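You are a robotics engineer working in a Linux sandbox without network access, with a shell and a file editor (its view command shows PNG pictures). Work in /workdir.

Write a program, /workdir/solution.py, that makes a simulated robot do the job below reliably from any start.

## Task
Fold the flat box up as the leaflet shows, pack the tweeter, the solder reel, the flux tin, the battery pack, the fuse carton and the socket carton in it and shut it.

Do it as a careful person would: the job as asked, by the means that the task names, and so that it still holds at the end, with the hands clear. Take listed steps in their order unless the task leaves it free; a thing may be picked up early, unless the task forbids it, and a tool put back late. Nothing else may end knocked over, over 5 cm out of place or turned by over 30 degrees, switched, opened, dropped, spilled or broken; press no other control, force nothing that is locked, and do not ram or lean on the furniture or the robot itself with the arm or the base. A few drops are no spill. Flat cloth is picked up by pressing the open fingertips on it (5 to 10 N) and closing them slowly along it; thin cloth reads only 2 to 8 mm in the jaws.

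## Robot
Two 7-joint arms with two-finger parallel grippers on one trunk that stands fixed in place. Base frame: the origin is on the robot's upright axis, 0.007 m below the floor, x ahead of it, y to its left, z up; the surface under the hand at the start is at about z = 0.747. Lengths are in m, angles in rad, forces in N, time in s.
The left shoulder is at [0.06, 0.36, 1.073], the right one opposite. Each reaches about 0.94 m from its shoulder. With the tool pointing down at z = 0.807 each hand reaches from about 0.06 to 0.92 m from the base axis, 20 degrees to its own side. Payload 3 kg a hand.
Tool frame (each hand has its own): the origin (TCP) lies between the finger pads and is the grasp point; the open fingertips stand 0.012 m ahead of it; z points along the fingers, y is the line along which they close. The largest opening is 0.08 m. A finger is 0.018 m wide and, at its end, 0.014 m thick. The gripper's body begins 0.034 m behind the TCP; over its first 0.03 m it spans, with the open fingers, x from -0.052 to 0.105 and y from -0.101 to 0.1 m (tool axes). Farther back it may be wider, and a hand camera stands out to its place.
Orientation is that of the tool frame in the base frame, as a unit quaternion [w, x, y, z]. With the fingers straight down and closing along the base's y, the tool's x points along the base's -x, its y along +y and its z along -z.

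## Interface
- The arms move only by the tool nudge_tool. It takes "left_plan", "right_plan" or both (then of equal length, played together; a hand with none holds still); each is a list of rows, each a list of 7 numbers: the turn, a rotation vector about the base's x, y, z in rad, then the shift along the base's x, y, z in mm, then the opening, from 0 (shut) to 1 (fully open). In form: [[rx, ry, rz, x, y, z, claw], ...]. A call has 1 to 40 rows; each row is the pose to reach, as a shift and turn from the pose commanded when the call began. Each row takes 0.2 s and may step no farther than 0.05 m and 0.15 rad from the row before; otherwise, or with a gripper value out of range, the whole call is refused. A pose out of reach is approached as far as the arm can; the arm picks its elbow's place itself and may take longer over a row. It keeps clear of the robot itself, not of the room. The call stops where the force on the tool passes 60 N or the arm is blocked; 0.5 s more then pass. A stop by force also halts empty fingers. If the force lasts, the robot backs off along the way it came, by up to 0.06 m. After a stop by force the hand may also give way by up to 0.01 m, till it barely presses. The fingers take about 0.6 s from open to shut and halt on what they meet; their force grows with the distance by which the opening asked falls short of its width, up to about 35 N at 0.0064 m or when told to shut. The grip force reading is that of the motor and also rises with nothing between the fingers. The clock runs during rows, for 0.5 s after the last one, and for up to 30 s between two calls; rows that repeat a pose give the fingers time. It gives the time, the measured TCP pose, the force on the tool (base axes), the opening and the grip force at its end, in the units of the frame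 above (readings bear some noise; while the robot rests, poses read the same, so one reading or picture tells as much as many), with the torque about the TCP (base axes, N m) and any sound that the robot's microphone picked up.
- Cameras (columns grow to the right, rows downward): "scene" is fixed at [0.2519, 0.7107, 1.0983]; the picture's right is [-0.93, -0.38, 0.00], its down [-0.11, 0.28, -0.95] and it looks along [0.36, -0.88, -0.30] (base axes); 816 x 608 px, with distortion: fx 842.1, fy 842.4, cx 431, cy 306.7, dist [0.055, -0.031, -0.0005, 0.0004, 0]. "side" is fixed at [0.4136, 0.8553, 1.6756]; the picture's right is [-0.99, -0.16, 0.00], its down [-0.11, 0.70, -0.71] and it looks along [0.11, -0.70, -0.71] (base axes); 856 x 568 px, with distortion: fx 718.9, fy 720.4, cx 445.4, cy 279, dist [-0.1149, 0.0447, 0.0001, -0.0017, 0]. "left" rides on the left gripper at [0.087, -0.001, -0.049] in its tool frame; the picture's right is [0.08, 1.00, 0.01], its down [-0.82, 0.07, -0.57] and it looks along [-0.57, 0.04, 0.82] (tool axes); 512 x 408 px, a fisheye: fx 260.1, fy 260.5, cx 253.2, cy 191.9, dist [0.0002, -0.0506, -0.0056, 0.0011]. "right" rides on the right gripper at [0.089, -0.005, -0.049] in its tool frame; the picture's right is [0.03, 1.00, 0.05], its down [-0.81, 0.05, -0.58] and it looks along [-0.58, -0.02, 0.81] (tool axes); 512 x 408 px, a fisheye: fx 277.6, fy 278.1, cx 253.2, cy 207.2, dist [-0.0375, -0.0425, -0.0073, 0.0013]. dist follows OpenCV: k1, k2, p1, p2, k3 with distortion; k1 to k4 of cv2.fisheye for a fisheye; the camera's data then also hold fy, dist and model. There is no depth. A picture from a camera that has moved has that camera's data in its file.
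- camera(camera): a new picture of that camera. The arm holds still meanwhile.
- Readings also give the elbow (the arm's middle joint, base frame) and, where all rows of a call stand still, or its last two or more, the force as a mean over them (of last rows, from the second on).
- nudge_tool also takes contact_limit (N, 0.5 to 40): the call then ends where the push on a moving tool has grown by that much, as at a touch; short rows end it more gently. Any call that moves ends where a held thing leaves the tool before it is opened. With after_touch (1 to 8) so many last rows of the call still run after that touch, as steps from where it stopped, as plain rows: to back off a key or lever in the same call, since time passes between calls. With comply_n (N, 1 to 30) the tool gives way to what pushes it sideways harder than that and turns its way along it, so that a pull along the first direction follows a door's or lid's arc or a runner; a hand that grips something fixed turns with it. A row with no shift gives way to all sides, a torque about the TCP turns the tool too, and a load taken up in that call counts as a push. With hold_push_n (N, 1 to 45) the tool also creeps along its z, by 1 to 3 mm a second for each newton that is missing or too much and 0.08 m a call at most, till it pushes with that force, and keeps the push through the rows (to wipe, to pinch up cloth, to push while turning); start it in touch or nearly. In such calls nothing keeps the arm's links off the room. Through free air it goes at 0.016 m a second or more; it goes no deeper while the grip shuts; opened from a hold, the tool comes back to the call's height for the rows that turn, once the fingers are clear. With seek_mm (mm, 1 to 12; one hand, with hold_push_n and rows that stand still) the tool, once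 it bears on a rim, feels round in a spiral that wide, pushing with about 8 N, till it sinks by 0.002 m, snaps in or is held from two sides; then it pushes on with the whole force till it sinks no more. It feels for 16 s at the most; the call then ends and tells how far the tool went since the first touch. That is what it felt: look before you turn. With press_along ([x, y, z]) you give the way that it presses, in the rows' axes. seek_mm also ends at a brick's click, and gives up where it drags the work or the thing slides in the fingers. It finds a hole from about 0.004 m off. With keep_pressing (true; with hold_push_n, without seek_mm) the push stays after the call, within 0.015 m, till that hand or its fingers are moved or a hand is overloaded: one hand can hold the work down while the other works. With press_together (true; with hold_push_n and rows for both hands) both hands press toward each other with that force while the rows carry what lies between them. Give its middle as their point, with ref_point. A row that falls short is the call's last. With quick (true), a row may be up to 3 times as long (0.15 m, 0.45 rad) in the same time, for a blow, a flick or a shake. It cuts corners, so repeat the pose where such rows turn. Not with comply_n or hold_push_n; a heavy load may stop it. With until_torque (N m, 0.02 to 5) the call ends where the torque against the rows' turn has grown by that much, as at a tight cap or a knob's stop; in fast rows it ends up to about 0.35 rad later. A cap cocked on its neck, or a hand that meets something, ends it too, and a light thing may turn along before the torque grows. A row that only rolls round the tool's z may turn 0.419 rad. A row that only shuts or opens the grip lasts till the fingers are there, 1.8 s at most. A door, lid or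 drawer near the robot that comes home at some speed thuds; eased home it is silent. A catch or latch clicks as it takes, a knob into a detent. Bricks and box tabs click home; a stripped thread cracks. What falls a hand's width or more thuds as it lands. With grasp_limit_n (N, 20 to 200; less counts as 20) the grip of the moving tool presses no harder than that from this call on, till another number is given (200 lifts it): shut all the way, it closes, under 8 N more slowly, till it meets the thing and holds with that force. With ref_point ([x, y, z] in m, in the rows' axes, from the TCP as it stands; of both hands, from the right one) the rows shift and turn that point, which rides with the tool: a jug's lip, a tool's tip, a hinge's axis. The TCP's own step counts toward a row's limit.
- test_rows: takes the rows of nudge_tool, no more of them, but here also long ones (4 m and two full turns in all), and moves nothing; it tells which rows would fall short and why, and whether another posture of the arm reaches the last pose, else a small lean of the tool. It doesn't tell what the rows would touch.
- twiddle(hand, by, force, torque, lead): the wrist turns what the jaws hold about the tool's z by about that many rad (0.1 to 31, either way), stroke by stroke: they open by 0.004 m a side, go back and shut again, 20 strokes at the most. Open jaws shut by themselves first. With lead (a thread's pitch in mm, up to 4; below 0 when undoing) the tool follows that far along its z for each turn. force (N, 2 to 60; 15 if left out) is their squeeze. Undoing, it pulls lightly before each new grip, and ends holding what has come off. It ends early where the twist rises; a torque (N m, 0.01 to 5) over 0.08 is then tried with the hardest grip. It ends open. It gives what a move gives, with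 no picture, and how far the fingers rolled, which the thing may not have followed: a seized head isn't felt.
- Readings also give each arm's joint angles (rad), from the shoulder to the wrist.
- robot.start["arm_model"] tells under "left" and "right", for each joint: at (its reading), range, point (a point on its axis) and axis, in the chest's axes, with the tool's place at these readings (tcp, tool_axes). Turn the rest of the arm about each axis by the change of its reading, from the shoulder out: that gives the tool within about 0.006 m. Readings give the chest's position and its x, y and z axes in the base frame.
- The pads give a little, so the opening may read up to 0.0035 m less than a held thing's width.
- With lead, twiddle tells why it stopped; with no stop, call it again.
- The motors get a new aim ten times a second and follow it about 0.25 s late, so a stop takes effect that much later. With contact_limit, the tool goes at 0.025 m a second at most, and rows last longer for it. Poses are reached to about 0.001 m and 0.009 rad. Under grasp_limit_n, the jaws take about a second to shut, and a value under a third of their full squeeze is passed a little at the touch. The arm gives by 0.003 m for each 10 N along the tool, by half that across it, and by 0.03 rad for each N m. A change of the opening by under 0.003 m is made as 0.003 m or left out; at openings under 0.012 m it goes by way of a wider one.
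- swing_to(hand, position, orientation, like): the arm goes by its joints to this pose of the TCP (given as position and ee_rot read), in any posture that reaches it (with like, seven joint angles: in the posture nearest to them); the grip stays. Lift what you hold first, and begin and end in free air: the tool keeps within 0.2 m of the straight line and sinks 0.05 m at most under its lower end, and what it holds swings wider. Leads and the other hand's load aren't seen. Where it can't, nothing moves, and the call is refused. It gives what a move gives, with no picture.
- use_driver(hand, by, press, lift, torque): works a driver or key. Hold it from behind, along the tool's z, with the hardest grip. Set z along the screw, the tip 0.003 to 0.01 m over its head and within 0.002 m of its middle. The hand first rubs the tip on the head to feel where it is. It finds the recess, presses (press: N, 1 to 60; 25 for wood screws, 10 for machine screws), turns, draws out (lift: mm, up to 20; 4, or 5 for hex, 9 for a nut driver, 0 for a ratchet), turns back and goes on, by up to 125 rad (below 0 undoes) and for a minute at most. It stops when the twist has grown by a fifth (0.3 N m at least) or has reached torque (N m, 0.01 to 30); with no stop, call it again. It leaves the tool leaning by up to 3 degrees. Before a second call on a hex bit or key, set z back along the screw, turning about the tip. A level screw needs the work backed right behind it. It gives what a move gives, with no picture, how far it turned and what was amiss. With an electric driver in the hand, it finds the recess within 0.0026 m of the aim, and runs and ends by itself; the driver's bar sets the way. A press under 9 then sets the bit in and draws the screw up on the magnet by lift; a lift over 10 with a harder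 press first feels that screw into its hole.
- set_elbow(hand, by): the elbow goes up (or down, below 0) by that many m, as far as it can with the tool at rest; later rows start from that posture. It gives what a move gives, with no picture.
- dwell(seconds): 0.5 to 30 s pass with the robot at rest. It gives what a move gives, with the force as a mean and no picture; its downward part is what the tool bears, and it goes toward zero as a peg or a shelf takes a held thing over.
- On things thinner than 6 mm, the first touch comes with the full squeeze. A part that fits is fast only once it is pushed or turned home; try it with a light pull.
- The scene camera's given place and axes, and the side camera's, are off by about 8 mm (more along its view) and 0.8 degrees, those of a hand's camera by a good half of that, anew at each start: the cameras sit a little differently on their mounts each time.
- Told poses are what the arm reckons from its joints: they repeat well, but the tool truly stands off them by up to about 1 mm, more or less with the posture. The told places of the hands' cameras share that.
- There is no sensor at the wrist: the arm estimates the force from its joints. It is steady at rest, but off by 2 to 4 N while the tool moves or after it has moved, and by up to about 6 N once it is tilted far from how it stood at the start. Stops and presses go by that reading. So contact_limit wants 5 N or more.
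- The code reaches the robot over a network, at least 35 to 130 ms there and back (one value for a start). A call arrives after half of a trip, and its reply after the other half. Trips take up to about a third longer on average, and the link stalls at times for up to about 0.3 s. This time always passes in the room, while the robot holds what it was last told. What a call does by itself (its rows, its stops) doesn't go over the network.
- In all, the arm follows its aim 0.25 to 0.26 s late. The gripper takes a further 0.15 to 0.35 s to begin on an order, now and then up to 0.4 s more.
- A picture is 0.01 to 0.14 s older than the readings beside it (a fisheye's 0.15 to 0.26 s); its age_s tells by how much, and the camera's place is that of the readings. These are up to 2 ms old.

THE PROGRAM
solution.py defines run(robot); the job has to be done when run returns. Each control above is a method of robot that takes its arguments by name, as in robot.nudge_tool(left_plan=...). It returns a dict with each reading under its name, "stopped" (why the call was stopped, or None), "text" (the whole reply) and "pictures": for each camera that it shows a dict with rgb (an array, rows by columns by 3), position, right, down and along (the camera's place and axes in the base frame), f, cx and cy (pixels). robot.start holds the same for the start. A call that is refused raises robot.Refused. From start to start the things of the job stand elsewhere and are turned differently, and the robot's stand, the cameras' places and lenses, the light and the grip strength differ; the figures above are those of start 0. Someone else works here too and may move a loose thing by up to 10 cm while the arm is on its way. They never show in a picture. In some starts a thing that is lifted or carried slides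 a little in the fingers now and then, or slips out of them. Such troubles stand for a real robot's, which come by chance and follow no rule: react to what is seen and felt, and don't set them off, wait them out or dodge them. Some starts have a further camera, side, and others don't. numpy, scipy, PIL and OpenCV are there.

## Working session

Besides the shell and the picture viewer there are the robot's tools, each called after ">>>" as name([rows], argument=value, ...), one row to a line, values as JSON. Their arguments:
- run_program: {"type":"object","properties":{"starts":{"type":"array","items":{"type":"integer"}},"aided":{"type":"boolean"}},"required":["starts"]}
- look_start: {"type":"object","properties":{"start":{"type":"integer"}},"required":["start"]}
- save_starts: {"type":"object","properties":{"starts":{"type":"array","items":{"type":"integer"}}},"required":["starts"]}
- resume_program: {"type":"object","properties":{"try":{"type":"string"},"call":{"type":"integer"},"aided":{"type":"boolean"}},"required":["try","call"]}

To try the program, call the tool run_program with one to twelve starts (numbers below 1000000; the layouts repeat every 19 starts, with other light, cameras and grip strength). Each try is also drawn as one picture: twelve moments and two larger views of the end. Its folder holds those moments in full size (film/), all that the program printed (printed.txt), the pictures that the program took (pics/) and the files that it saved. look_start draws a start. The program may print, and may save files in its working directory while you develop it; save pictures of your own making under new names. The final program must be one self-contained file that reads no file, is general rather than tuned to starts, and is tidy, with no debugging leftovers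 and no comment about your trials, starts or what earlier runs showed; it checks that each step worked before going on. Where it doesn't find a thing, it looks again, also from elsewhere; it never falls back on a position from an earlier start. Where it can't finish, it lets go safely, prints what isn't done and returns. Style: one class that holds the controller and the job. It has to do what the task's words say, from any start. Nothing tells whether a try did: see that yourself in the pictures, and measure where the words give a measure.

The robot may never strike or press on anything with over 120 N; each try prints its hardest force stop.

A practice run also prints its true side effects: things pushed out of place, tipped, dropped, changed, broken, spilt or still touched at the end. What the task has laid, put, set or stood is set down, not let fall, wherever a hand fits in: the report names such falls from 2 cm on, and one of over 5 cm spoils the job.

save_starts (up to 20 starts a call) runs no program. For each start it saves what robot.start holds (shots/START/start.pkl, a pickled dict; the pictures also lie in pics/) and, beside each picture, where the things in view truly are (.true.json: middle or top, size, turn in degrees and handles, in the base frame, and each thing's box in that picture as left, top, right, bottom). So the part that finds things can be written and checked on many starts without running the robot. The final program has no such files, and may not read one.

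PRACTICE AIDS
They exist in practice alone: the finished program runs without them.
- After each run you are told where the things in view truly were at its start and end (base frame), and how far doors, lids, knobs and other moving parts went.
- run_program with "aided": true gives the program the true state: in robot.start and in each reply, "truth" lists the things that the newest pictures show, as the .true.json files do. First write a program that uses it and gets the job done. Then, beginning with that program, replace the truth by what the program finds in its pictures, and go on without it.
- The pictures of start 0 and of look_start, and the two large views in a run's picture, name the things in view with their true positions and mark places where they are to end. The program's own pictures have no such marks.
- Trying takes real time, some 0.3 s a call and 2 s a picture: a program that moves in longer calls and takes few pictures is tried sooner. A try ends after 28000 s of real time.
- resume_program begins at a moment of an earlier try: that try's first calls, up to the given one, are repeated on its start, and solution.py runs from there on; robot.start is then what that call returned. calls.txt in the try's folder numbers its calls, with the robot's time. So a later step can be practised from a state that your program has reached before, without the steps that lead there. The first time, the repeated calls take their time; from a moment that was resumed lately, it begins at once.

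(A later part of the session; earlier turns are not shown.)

```bash
cd /workdir; ls; ls dev; wc dev/geo.py dev/job.py
```

```text
dev
pics
runs
shots
solution.py
start0
L
__pycache__
a.png
b.png
cam.py
cfg.py
drift.py
driver.py
ed.py
evp.py
fake.py
geo.py
jl.py
job.py
job_ctx6.py
job_ctx8a.py
kin.py
lib.py
m_scene.png
meet.pkl
mont.py
p.sh
pair.py
steps.py
summ.py
sv.py
tr.py
tv.py
wrap.py
  422  2731 21162 dev/geo.py
  789  5043 42141 dev/job.py
 1211  7774 63303 total
```

```bash
cd /workdir/dev; cat job.py | sed -n 1,520p
```

```text
from geo import *


# ---------------------------------------------------------------- poses of a hand
# A pose is (the place between the fingertips, the tool's axes, the opening).

TIP = 12.0  # from the TCP to the fingertips
FINGER = 13.5  # from a finger's pad to its back
NARROW, WIDE = 22, 80
SHOULDERS = {'left': np.array([60, 360, 0]), 'right': np.array([60, -360, 0])}
ELBOW_Y = {'left': 480, 'right': -340}

# sway and twist of a finger whose corners take turns to bite an edge and to raise it
WALK = [(0, 10), (10, 10), (10, 0), (10, -10), (-10, -10), (-10, 0), (-10, 10), (0, 10)]


def facing(heading, lean_x=0, lean_y=0):
    """Tool axes with the fingers down: where the camera's side heads, and how the hand leans toward x and y."""
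    return turn(Y, lean_x) @ turn(X, -lean_y) @ turn(Z, heading) @ np.diag([1.0, -1, -1])


def pose_to_base(frame, pose):
    tip, tool, gap = pose
    axes = axes_of(frame)
    return to_base(frame, tip), axes @ tool * [1, np.linalg.det(axes), 1], gap


def raised(pose, by):
    return pose[0] + by * Z, *pose[1:]


def opened(pose, gap):
    return *pose[:2], gap


def turn_between(a, b):
    return Rotation.from_matrix(b[1] @ a[1].T).as_rotvec()


def blend(a, b, share):
    return a[0] + (b[0] - a[0]) * share, turn(turn_between(a, b), np.degrees(share)) @ a[1], a[2] + (b[2] - a[2]) * share


def tcp_of(pose):
    return pose[0] - TIP * pose[1][:, 2]


def pusher(heading, through=(0, 0, 0), finger=1, usual_sway=0):
    """Poses that set one finger's back against the box, by its distance out from a point and its height."""
    upright = facing(heading)
    along, inward = upright[:, 0], finger * upright[:, 1]

    def pose(out, z, gap=WIDE, lean=0, sway=usual_sway, twist=0):
        tool = turn(np.cross(along, inward), twist) @ turn(np.cross(Z, inward), lean) @ turn(np.cross(along, Z), sway) @ upright
        return through - out * inward + z * Z - finger * (FINGER + gap / 2) * tool[:, 1], tool, gap

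    return pose


def on_face(crease, radius, angle):
    """Distance out and height of a point on the outer face of a panel that is folded by this angle."""
    return crease + radius * cosd(angle) + CARD / 2 * sind(angle), radius * sind(angle) + CARD / 2 * (1 - cosd(angle))


def on_lid(back, lid, along, inside):
    """y and z of a point that rides on the lid."""
    slope = back + lid
    return (81.5 + 45 * cosd(back) + along * cosd(slope) - inside * sind(slope),
            CARD / 2 + 45 * sind(back) + along * sind(slope) + inside * cosd(slope))


def on_front_wall(tilt=0):
    """A grip on the front wall that tilts the box over its front edge."""
    return -83 * Y + turn(X, tilt) @ [0, 5, 22], turn(X, tilt) @ facing(0), 0


def behind_lid(y, z, lean):
    """The fingertips push at this place, while the hand leans away."""
    tool = facing(90, 0, lean)
    return np.array([0, y, z]) + 9 * tool[:, 0], tool, WIDE


def at_near_wing(out, back, lid):
    """A finger's back holds the near wing in."""
    tool = turn(Z, -20) @ facing(-90, np.interp(back + lid, (100, 150), (25, 16)))
    return np.array([out, *on_lid(back, lid, 122, 20)]) - tool @ [9, FINGER + WIDE / 2, 0], tool, WIDE


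def astride_far_wing(out, back, lid, along=122, slant=15):
    """One pad holds the far wing in, while the other fingertip bears on the lid."""
    rise = min(90, 180 - back - lid)
    across = np.array([cosd(slant), sind(slant) * sind(rise), sind(slant) * cosd(rise)])
    down = unit(across * across[2] - Z)
    tool = np.column_stack([np.cross(across, down), across, down])
    bearing = np.array([WIDE * cosd(slant) - out, *on_lid(back, lid, along, -CARD / 2)])
    return bearing + tool @ [9, -WIDE / 2, 0], tool, WIDE


def room(obstacles, pose):
    """How far the hand stays from the obstacles, which are given by points on their tops."""
    tip, tool, gap = pose
    near = obstacles[(np.linalg.norm((obstacles - tip)[:, :2], axis=1) < 180) & (obstacles[:, 2] > tip[2] - .5)]
    points = (np.concatenate([np.minimum(near, [np.inf, np.inf, tip[2] + up]) for up in (15, 55, 130)]) - tip) @ tool
    points[:, 1] = abs(points[:, 1])
    blocks = [((-9, gap / 2, -46), (9, gap / 2 + FINGER, 0)), ((-10, gap / 2, -46), (10, gap / 2 + 28, -28)),
              ((-32, 0, -300), (32, 101, -46)), ((-55, 0, -300), (114, 35, -46))]
    return min(np.linalg.norm(points - np.clip(points, *block), axis=1).min(initial=99) for block in blocks)


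def arm_points(model, joints):
    """Three points that ride on the tool, and the elbow, for these joint angles."""
    points = np.array(model['tcp']) + np.eye(3) / 5
    for k in range(6, -1, -1):
        pivot = np.array(model['point'][k])
        points = (np.array([*points, *[pivot] * (k == 3)]) - pivot) @ turn(model['axis'][k], np.degrees(joints[k] - model['at'][k])).T + pivot
    return 1000 * points


def from_shoulder(hand, points):
    """How far these points lie from a shoulder, seen from above, and the heading back to it."""
    x, y, _ = np.moveaxis(SHOULDERS[hand] - points[..., :3], -1, 0)
    return np.hypot(x, y), np.degrees(np.arctan2(y, x))


def rim_of(frame, size):
    """Points round the top of a part, which is a disc where its length and width agree."""
    ring = np.array([[cosd(a), sind(a), 2] for a in range(0, 360, 15)])
    if size[0] != size[1]:
        ring[:, :2] /= abs(ring[:, :2]).max(1, keepdims=True)
    return to_base(frame, ring * size / 2)


# half width, least y and greatest y of the room that box and fingers need on the bench, and the hands above it
MOVING_ZONES = [(145, -180, 322), (15, -234, 376)]
FOLDING_ZONES = MOVING_ZONES + [(200, -50, 50), (190, 170, 270)], [(272, -70, 70), (260, 150, 290), (60, -330, 470)]
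SHUTTING_ZONES = [(140, -90, 330)], [(200, -150, 420)]


def within(zones, frame, points, margin):
    x, y, _ = np.moveaxis(to_frame(frame, points), -1, 0)
    return np.any([np.hypot(np.maximum(abs(x) - half, 0), y - np.clip(y, low, high)) < margin
                   for half, low, high in zones], axis=0)


# the angles between which creases come to rest
UPRIGHT = dict.fromkeys(('side+', 'side-'), (68, 100))
LATCHED = {**dict.fromkeys(('front', 'side+', 'side-'), (70, 110)), **dict.fromkeys(('top', 'inner', 'front ear+', 'front ear-'), (40, 140))}
SHUT = dict.fromkeys(('back', 'lid', 'flap', 'wing+', 'wing-'), (70, 110))

ROUGH_SIZE = np.array([56, 56, 23])  # holds any part, however it is turned
# where each part is to lie in the box, and the heading that keeps the fingers clear of the ears there
SLOTS = {'tweeter': (50, 40, 35), 'solder reel': (-50, 40, -35), 'flux tin': (0, 42, 0),
         'battery pack': (0, -22, 0), 'fuse carton': (59, -22, 0), 'socket carton': (-59, -22, 0)}


class Job:
    """Folds the box, packs it and shuts it. Lengths are in mm and angles in degrees.

    In the box's frame, y points to the lid and x to the robot. The fore hand is the one at the front wall,
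    the aft hand the one at the lid. A step that goes wrong raises RuntimeError.
    """

    def __init__(self, robot):
        self.robot, self.reply, self.arms = robot, robot.start, robot.start['arm_model']
        self.aim = {hand: self.measured(hand) for hand in HANDS}
        self.heard = ''
        self.seats = {hand: np.zeros(6) for hand in HANDS}
        self.whites = {hand: np.ones(3) for hand in HANDS}
        self.fore, self.aft = HANDS
        self.box = self.station = self.bench = self.wood = self.heights = None
        self.angles = dict.fromkeys(PANELS, 0.0)
        self.views, self.parts, self.at_hand = [], {}, {}

    # ------------------------------------------------------------ controller

    def measured(self, hand):
        w, *xyz = self.reply[hand + '_ee_rot']
        tool = Rotation.from_quat([*xyz, w]).as_matrix()
        return 1000 * np.array(self.reply[hand + '_position']) + TIP * tool[:, 2], tool, 1000 * self.reply[hand + '_finger_gap']

    def move(self, ways, step=40, **options):
        """Takes the hands, in time with each other, through their poses in the base frame; step is a row's length."""
        rows, last, self.views = [], self.aim, []
        for k in range(max(map(len, ways.values()))):
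            goal = {hand: way[min(k, len(way) - 1)] for hand, way in ways.items()}
            count = max(max(np.linalg.norm(goal[hand][0] - last[hand][0]) / step,
                            np.linalg.norm(turn_between(last[hand], goal[hand])) / .145) for hand in ways)
            rows += [{hand: blend(last[hand], goal[hand], share) for hand in ways}
                     for share in np.linspace(0, 1, int(count - 1e-6) + 2)[1:]]
            last = goal
        for first in range(0, len(rows), 40):
            part = rows[first:first + 40]
            plans = {hand + '_plan': [np.r_[turn_between(self.aim[hand], row[hand]), tcp_of(row[hand]) - tcp_of(self.aim[hand]),
                                            np.clip(row[hand][2] / WIDE, 0, 1)].tolist() for row in part] for hand in ways}
            self.reply = self.robot.nudge_tool(**plans, **options)
            self.aim.update(part[-1])
            self.heard += ''.join(line for line in self.reply['text'].splitlines() if line.startswith('heard'))
            if self.reply['stopped'] or 'out of reach' in self.reply['text']:
                self.aim = {hand: opened(self.measured(hand), self.aim[hand][2]) for hand in HANDS}
                raise RuntimeError(self.reply['stopped'] or 'out of reach')

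    def work(self, ways, step=40, **options):
        """As move, with the poses in the box's frame."""
        self.move({hand: [pose_to_base(self.box, pose) for pose in way] for hand, way in ways.items()}, step, **options)

    def lower(self, poses):
        """Lowers the hands to their poses, feeling for anything in the way."""
        self.move({hand: [raised(pose, 28)] for hand, pose in poses.items()}, 11)
        self.move({hand: [pose] for hand, pose in poses.items()}, 5, contact_limit=12)

    def hover(self, poses):
        """Brings the hands over their poses, clear of the work."""
        self.move({hand: [raised(pose, self.box[2] + 95 - pose[0][2])] for hand, pose in poses.items()})
        for hand in poses:
            self.tuck_elbow(hand)

    def come_down(self, poses):
        """Brings the hands from above to these poses in the box's frame."""
        poses = {hand: pose_to_base(self.box, pose) for hand, pose in poses.items()}
        self.hover(poses)
        self.lower(poses)

    def rise(self):
        """Lets go and lifts both hands straight up, clear of the work."""
        self.move({hand: [raised(opened(pose, min(self.measured(hand)[2] + 10, WIDE)), by)
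                          for by in (0, 0, 0, max(self.box[2] + 110 - pose[0][2], 0))]
                   for hand, pose in self.aim.items()}, 12, grasp_limit_n=200)

    def spread(self, hand):
        self.move({hand: [opened(self.aim[hand], WIDE)] * 6})

    def tuck_elbow(self, hand):
        """In free air, brings an elbow back to where it keeps off the other arm and the wall; in stages, lest the hand stray."""
        def misfit(angles):
            *points, elbow = arm_points(self.arms[hand], angles)
            return np.r_[(points - held).ravel(), (elbow[1] - ELBOW_Y[hand]) / 100, (angles - plain)[:5:2]]

        joints = np.array(self.reply[hand + '_joint angles'])
        held, plain = arm_points(self.arms[hand], joints)[:3], np.array([.2, .4, .1, 2.2, 0, .6, joints[6]])
        goal = least_squares(misfit, plain, ftol=1e-3).x
        *xyz, w = Rotation.from_matrix(self.aim[hand][1]).as_quat().tolist()
        for like in np.linspace(joints, goal, int(abs(goal - joints).max() / .45 + 1.35))[1:]:
            self.reply = self.robot.swing_to(hand=hand, position=(tcp_of(self.aim[hand]) / 1000).tolist(),
                                             orientation=[w, *xyz], like=like.tolist())

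    def wait(self, seconds):
        self.reply = self.robot.dwell(seconds=seconds)

    def achieve(self, task, step, *arguments):
        """Repeats a step, which looks before it acts, till it finds that nothing is left for it to do."""
        for _ in range(7):
            try:
                if step(*arguments):
                    return
            except (RuntimeError, self.robot.Refused) as setback:
                print(f'Setback in {task}: {setback}')
                with suppress(RuntimeError):
                    self.rise()
                for hand in HANDS:
                    with suppress(self.robot.Refused):
                        self.tuck_elbow(hand)
        raise TimeoutError(f'{task} failed')

    def look_from(self, poses):
        self.move({hand: [pose] * 3 for hand, pose in poses.items()})
        views = []
        for hand in poses:
            pose = self.measured(hand)
            picture = self.robot.camera(camera=hand)['pictures'][hand]
            views.append({**make_view(picture, tcp_of(pose), *pose[1:], self.seats[hand]), 'white': self.whites[hand]})
        for hand in poses:
            self.tuck_elbow(hand)
        return views

    # ------------------------------------------------------------ finding things

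    def look_around(self):
        views = []
        for x, y, z, heading, tilt in ((450, 300, 1070, 0, 15), (600, 270, 1050, 25, 20), (520, 170, 1020, -65, 5)):
            views += self.look_from({hand: (np.array([x, s * y, z]), turn(Z, s * heading) @ facing(180, tilt), WIDE)
                                     for hand, s in zip(HANDS, (1, -1))})
        return views

    def gauge_height(self):
        """Feels for the blank's top with both hands."""
        heights = []
        poses = {self.fore: (np.array([0, -115, 14]), facing(0), 0), self.aft: (np.array([-60, 200, 14]), facing(0), 0)}
        self.come_down(poses)
        for depth in range(3, 34, 3):
            self.work({hand: [raised(pose, -depth)] for hand, pose in poses.items()})
            for hand in list(poses):
                if self.measured(hand)[0][2] > self.aim[hand][0][2] + 2.5:
                    heights.append(self.measured(hand)[0][2] - CARD)
                    del poses[hand]
            if not poses:
                self.box[2] = np.mean(heights)
                return self.rise()
        raise RuntimeError('the blank was not felt')

    def survey(self):
        """Finds the blank, which also serves to calibrate the cameras, and charts the bench."""
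        views = self.look_around()
        self.box = find_box(views[2:], np.array([600, 0, 740, 180.0]), self.angles, (220, 300), np.arange(-90, 270, 6))
        self.box = fit_box(views, self.box, self.angles, calibrate=True)[0]
        if agreement(views, self.box, self.angles) < .75:
            raise RuntimeError('the flat box was not found')
        self.fore, self.aft = HANDS if cosd(self.box[3]) < 0 else HANDS[::-1]
        self.gauge_height()
        self.box = fit_box(views, self.box, self.angles, calibrate=True, level=False, reaches=(6, 4, 3))[0]
        card = to_base(self.box, lattice(np.linspace(-80, 80, 9), np.linspace(-160, 260, 20), [CARD])[:, :, 0])
        for k, hand in enumerate(HANDS):
            self.whites[hand][:] = np.nanmedian([sample(view['rgb'], project(view, card)) for view in views[k::2]], axis=(0, 1, 2))
        self.wood, self.bench, self.heights = chart_bench(views, self.box)
        self.spot_parts(views)
        for place, _ in self.parts.values():
            self.heights[(np.linalg.norm((CELLS - place[:3])[..., :2], axis=2) < 48) & (self.heights < TALL)] = 0
        self.views, self.station = views, self.work_place()
        return True

    def spot_parts(self, views, ruled_out=()):
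        """Notes the rough places of the parts that were unknown or have been moved."""
        free = (morph(self.heights >= TALL, cv2.MORPH_DILATE, 9) == 0) & (to_frame(self.bench, CELLS)[..., 0] < -10)
        free &= (CELLS[..., 0] < 960) & (abs(CELLS[..., 1]) < 620)
        for place in ruled_out:
            free &= np.linalg.norm((CELLS - place[:3])[..., :2], axis=2) > 30
        for name, place in find_parts(views, self.wood, free, self.box[2]).items():
            if name not in self.parts or np.linalg.norm(self.parts[name][0][:3] - place) > 25:
                self.parts[name] = np.r_[place, 180], ROUGH_SIZE

    def inspect(self):
        """Looks at the box from both ends, for its place and for how far the fold at hand has got."""
        self.views = views = self.views or self.look_from(
            {self.fore: pose_to_base(self.box, ((min(20, self.box[0] - 495), -140, 220), facing(-60), WIDE)),
             self.aft: pose_to_base(self.box, ((-45, 240, 240), facing(95), WIDE))})
        shapes = [{**self.angles, **{name: (1 - share) * self.angles[name] + share * np.mean(span) for name, span in self.at_hand.items()}}
                  for share in ((0, .5, .8, 1) if self.at_hand else (0,))]
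        loose = list({*self.at_hand, *['lid'] * bool(self.angles['lid'])})
        for search in (False, True):
            frames = [find_box(views, self.box, shape, (128, 128), np.arange(-48, 49, 6)) if search else self.box for shape in shapes]
            for _ in range(2):
                frame, angles = max((fit_box(views, *guess, loose) for guess in zip(frames, shapes)), key=lambda fit: support(views, *fit).sum())
                frames = [frame] * len(shapes)
            if agreement(views, frame, angles) > (.5 if search else .75):
                self.box, self.angles = frame, angles
                return
        raise RuntimeError('the box was not found')

    def close_up(self, hand, place):
        """Looks down on this place from close by, with the other hand out of the way."""
        reach, home = from_shoulder(hand, place)
        tip = to_frame(self.bench, SHOULDERS[hand] - turn(Z, home)[:, 0] * np.clip(reach + 20, 300, 760))
        tip = to_base(self.bench, [tip[0], min(tip[1], -135), 130])
        other = HANDS[hand == 'left']
        self.move({other: [(SHOULDERS[other] * .95 + [380, 0, self.box[2] + 250], facing(180), WIDE)],
                   hand: [(np.r_[self.aim[hand][0][:2], tip[2]], facing(180), WIDE)]})
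        return self.look_from({hand: (tip, facing(home), WIDE)})[0]

    def refit(self, view, name, span):
        """Updates a part's frame and size, if it shows in this picture within the span of where it was."""
        others = [place for other, (place, _) in self.parts.items() if other != name]
        found = fit_part(view, name, self.parts[name][0], self.wood, others, span)
        if found:
            self.parts[name] = found
        return bool(found)

    def sight(self, name):
        """Finds a part exactly, and its neighbours: where it was, else in the box, else anywhere. Returns the hand that is over it."""
        ruled_out = []
        for _ in range(7):
            if name not in self.parts and len(ruled_out) == 1:
                self.parts[name] = self.box, ROUGH_SIZE
            if name not in self.parts:
                self.spot_parts(self.look_around(), ruled_out)
            if name in self.parts:
                place = self.parts[name][0]
                hand = HANDS[int(place[1] < 0)]
                view = self.close_up(hand, place)
                if not self.refit(view, name, 135):
                    ruled_out.append(self.parts.pop(name)[0])
                elif np.linalg.norm(self.parts[name][0][:2] - place[:2]) < 25:
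                    for other, (at, _) in self.parts.items():
                        if other != name and np.linalg.norm(at[:2] - place[:2]) < 110:
                            self.refit(view, other, 55)
                    return hand
        raise RuntimeError(f'the {name} was not found')

    def take(self, hand, name):
        """Grips a part where there is most room. Returns whether that grip is fit for packing."""
        place, size = self.parts[name]
        reach, home = from_shoulder(hand, place)
        lean = turn(turn(Z, home)[:, 1], np.interp(reach, (255, 305, 785, 865), (-14, 0, 0, 16)))
        tip = place[:3] + (1.5 if name == 'solder reel' else 5) * Z
        obstacles, grips = self.obstacles(name), []
        for by in range(0, 360, 10 if size[0] == size[1] else 90):
            swivel, width = abs((place[3] + by - home + 180) % 360 - 180), size[int(by % 180 == 0)]
            tool = lean @ facing(place[3] + by)
            for slack in (22, 12) * bool(swivel < 100):
                grip = tip + max(abs(tool[2, 1]) * ((width + slack) / 2 + FINGER) - 4, 0) * Z, tool, width + slack
                merit = min(room(obstacles, grip), 12) + slack / 5 - swivel / 50 - 7 * (width > size[1])
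                grips.append((merit, width, grip))
        _, width, grip = max(grips, key=lambda entry: entry[0])
        self.hover({hand: grip})
        self.lower({hand: grip})
        self.move({hand: [opened(grip, 0)] * 3}, grasp_limit_n=20)
        if abs(self.measured(hand)[2] + 1.5 - width) > 7:
            raise RuntimeError(f'the {name} was missed')
        return 298 < reach < 795 and width == size[1]

    def carry(self, hand, name, goal):
        """Takes the held part just over what lies between and sets it down, or back where it was if the goal is taken."""
        obstacles = self.obstacles(name)
        obstacles = obstacles[obstacles[:, 2] < self.box[2] + TALL]
        for end in (goal, self.aim[hand]):
            way = [blend(self.aim[hand], end, share) for share in np.linspace(0, 1, int(np.linalg.norm(end[0] - self.aim[hand][0]) / 25) + 2)]
            apart = np.linalg.norm(obstacles[:, :2] - [[tip[:2]] for tip, _, _ in way], axis=2)
            levels = np.max(obstacles[:, 2] - .5 * np.maximum(apart - 55, 0), axis=1, initial=self.box[2] + 12) + 23
            way = [raised(pose, level - pose[0][2]) for pose, level in zip(way, levels)]
            try:
                self.move({hand: way[:1]}, 15)
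                self.move({hand: way[1:]})
                self.lower({hand: end})
                break
            except RuntimeError as stop:
                print(f'Carrying the {name}: {stop}')
                if 'left the tool' in str(stop) or np.linalg.norm(self.aim[hand][0] - end[0]) < 10:
                    break
        self.parts[name] = np.r_[self.aim[hand][0][:2], self.box[2], 180], ROUGH_SIZE
        free = opened(self.aim[hand], self.measured(hand)[2] + 12)
        self.move({hand: [free] * 3 + [raised(free, 25)]}, 7, grasp_limit_n=200)
        self.move({hand: [raised(free, 90)]}, 20)

    def clear_away(self, name):
        def harmless():
            return name in self.parts and (self.stowed(name) or not self.in_the_way(self.parts[name][0][:3], 34))

        if not harmless():
            hand = self.sight(name)
            if not harmless():
                self.take(hand, name)
                self.set_aside(hand, name)
                self.sight(name)
        return harmless()

    def obstacles(self, but):
        """Points on top of all that stands on the bench, but for one part."""
        return np.concatenate([(CELLS + np.multiply.outer(self.box[2] + self.heights, Z))[self.heights > 0],
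                               to_base(self.box, folded(self.angles)[0] + CARD / 2 * Z),
                               *[rim_of(*part) for name, part in self.parts.items() if name != but]])

    # ------------------------------------------------------------ making room

    def clutter(self, frame, low, high):
        return within(low, frame, CELLS[self.heights > 0], 10).sum() + 5 * within(high, frame, CELLS[self.heights >= TALL], 1).sum()

    def work_place(self):
        """The frame in which both arms reach all round the blank: square to the bench, near its front edge.

        The depths on offer keep the near panels' edges well off the bench's edge, on which a fingertip would catch.
        """
        def frame(depth, y):
            edge = self.bench[0] - (y - self.bench[1]) * sind(self.bench[3]) / cosd(self.bench[3])
            return np.array([edge + depth, y, self.box[2], self.box[3] + (self.bench[3] - self.box[3] + 90) % 180 - 90])

        def cost(place):
            reach = from_shoulder('right', to_base(place, [[-175, 0, 0], [-165, 214, 0]]))[0].max()
            return (abs(place[0] - 520) + abs(place[1] - (30 if self.fore == 'left' else -80)) + 4 * max(reach - 772, 0)
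                    + self.clutter(place, *FOLDING_ZONES))

        return min((frame(depth, y) for depth in (190, 175, 160, 112, 100, 88) for y in range(-150, 111, 10)), key=cost)

    def in_the_way(self, points, margin):
        swept = [within(MOVING_ZONES, frame, points, margin) for frame in np.linspace(self.box, self.station, 12)]
        return within(FOLDING_ZONES[0], self.station, points, margin) | np.any(swept, axis=0)

    def set_aside(self, hand, name):
        """Sets the held part down on the nearest bare wood that is out of the way and leaves room to grip it."""
        taken = np.zeros(self.heights.shape, bool)
        cells = np.int32(np.round((self.obstacles(name) - CELLS[0, 0])[:, :2] / CELL))
        taken[tuple(np.clip(cells, 0, np.array(taken.shape) - 1).T)] = True
        reach, home = from_shoulder(hand, CELLS)
        spare = np.min([CELL * ndimage.distance_transform_edt(~taken) - 62,
                        CELL * ndimage.distance_transform_edt(self.heights < TALL) - 130,
                        -to_frame(self.bench, CELLS)[..., 0] - 55, 760 - reach, reach - 300], axis=0)
        tip, tool, _ = self.aim[hand]
        cost = np.linalg.norm((CELLS - tip)[..., :2], axis=2) - 30 * np.minimum(spare, 0) + 1e4 * self.in_the_way(CELLS, 44)
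        best = np.unravel_index(cost.argmin(), cost.shape)
        pitch = np.degrees(np.arcsin(tool[2, 0]))
        self.carry(hand, name, (CELLS[best] + tip[2] * Z, turn(Z, home[best]) @ facing(0, -pitch), 0))

    def slide_box(self):
        """Slides the box to its station: by the front wall once that stands, before that between a finger at each end."""
        def beside(off, z):
            return {hand: pusher(0, finger=np.sign(y))(abs(y) + off, z, NARROW, 4, sways[hand]) for hand, y in ends.items()}

        self.inspect()
        if (abs(self.box - self.station) < [8, 15, 9, 3]).all():
            return True
        for name in PARTS:
            self.achieve(f'moving the {name} aside', self.clear_away, name)
        self.inspect()
        if self.angles['front'] > 60:
            hold = {self.fore: on_front_wall()}
            self.grip_front_wall()
        else:
            ends = {self.fore: -177, self.aft: 319}
            sways = {hand: np.interp(from_shoulder(hand, to_base(self.box, y * Y))[0], (280, 400, 700), (16, 0, -10)) for hand, y in ends.items()}
            hold = beside(-2.5, 1)
            self.come_down(beside(8, 5))
            self.work({hand: [beside(8, 1)[hand], hold[hand]] for hand in HANDS}, 4)
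        frames = np.linspace(self.box, self.station, 21)
        self.move({hand: [pose_to_base(frame, pose) for frame in frames] for hand, pose in hold.items()}, 10)
        self.box = frames[-1]
        if self.aft in hold:
            self.work({hand: [beside(13, 2)[hand]] for hand in HANDS})
        self.rise()

    def move_back(self):
        """Moves the packed box to where a hand has room to lean toward the robot."""
        self.station = min((self.station + [by, 0, 0, 0] for by in (0, *range(20, 130, 10))),
                           key=lambda place: abs(place[0] - 560) + self.clutter(place, *SHUTTING_ZONES))
```

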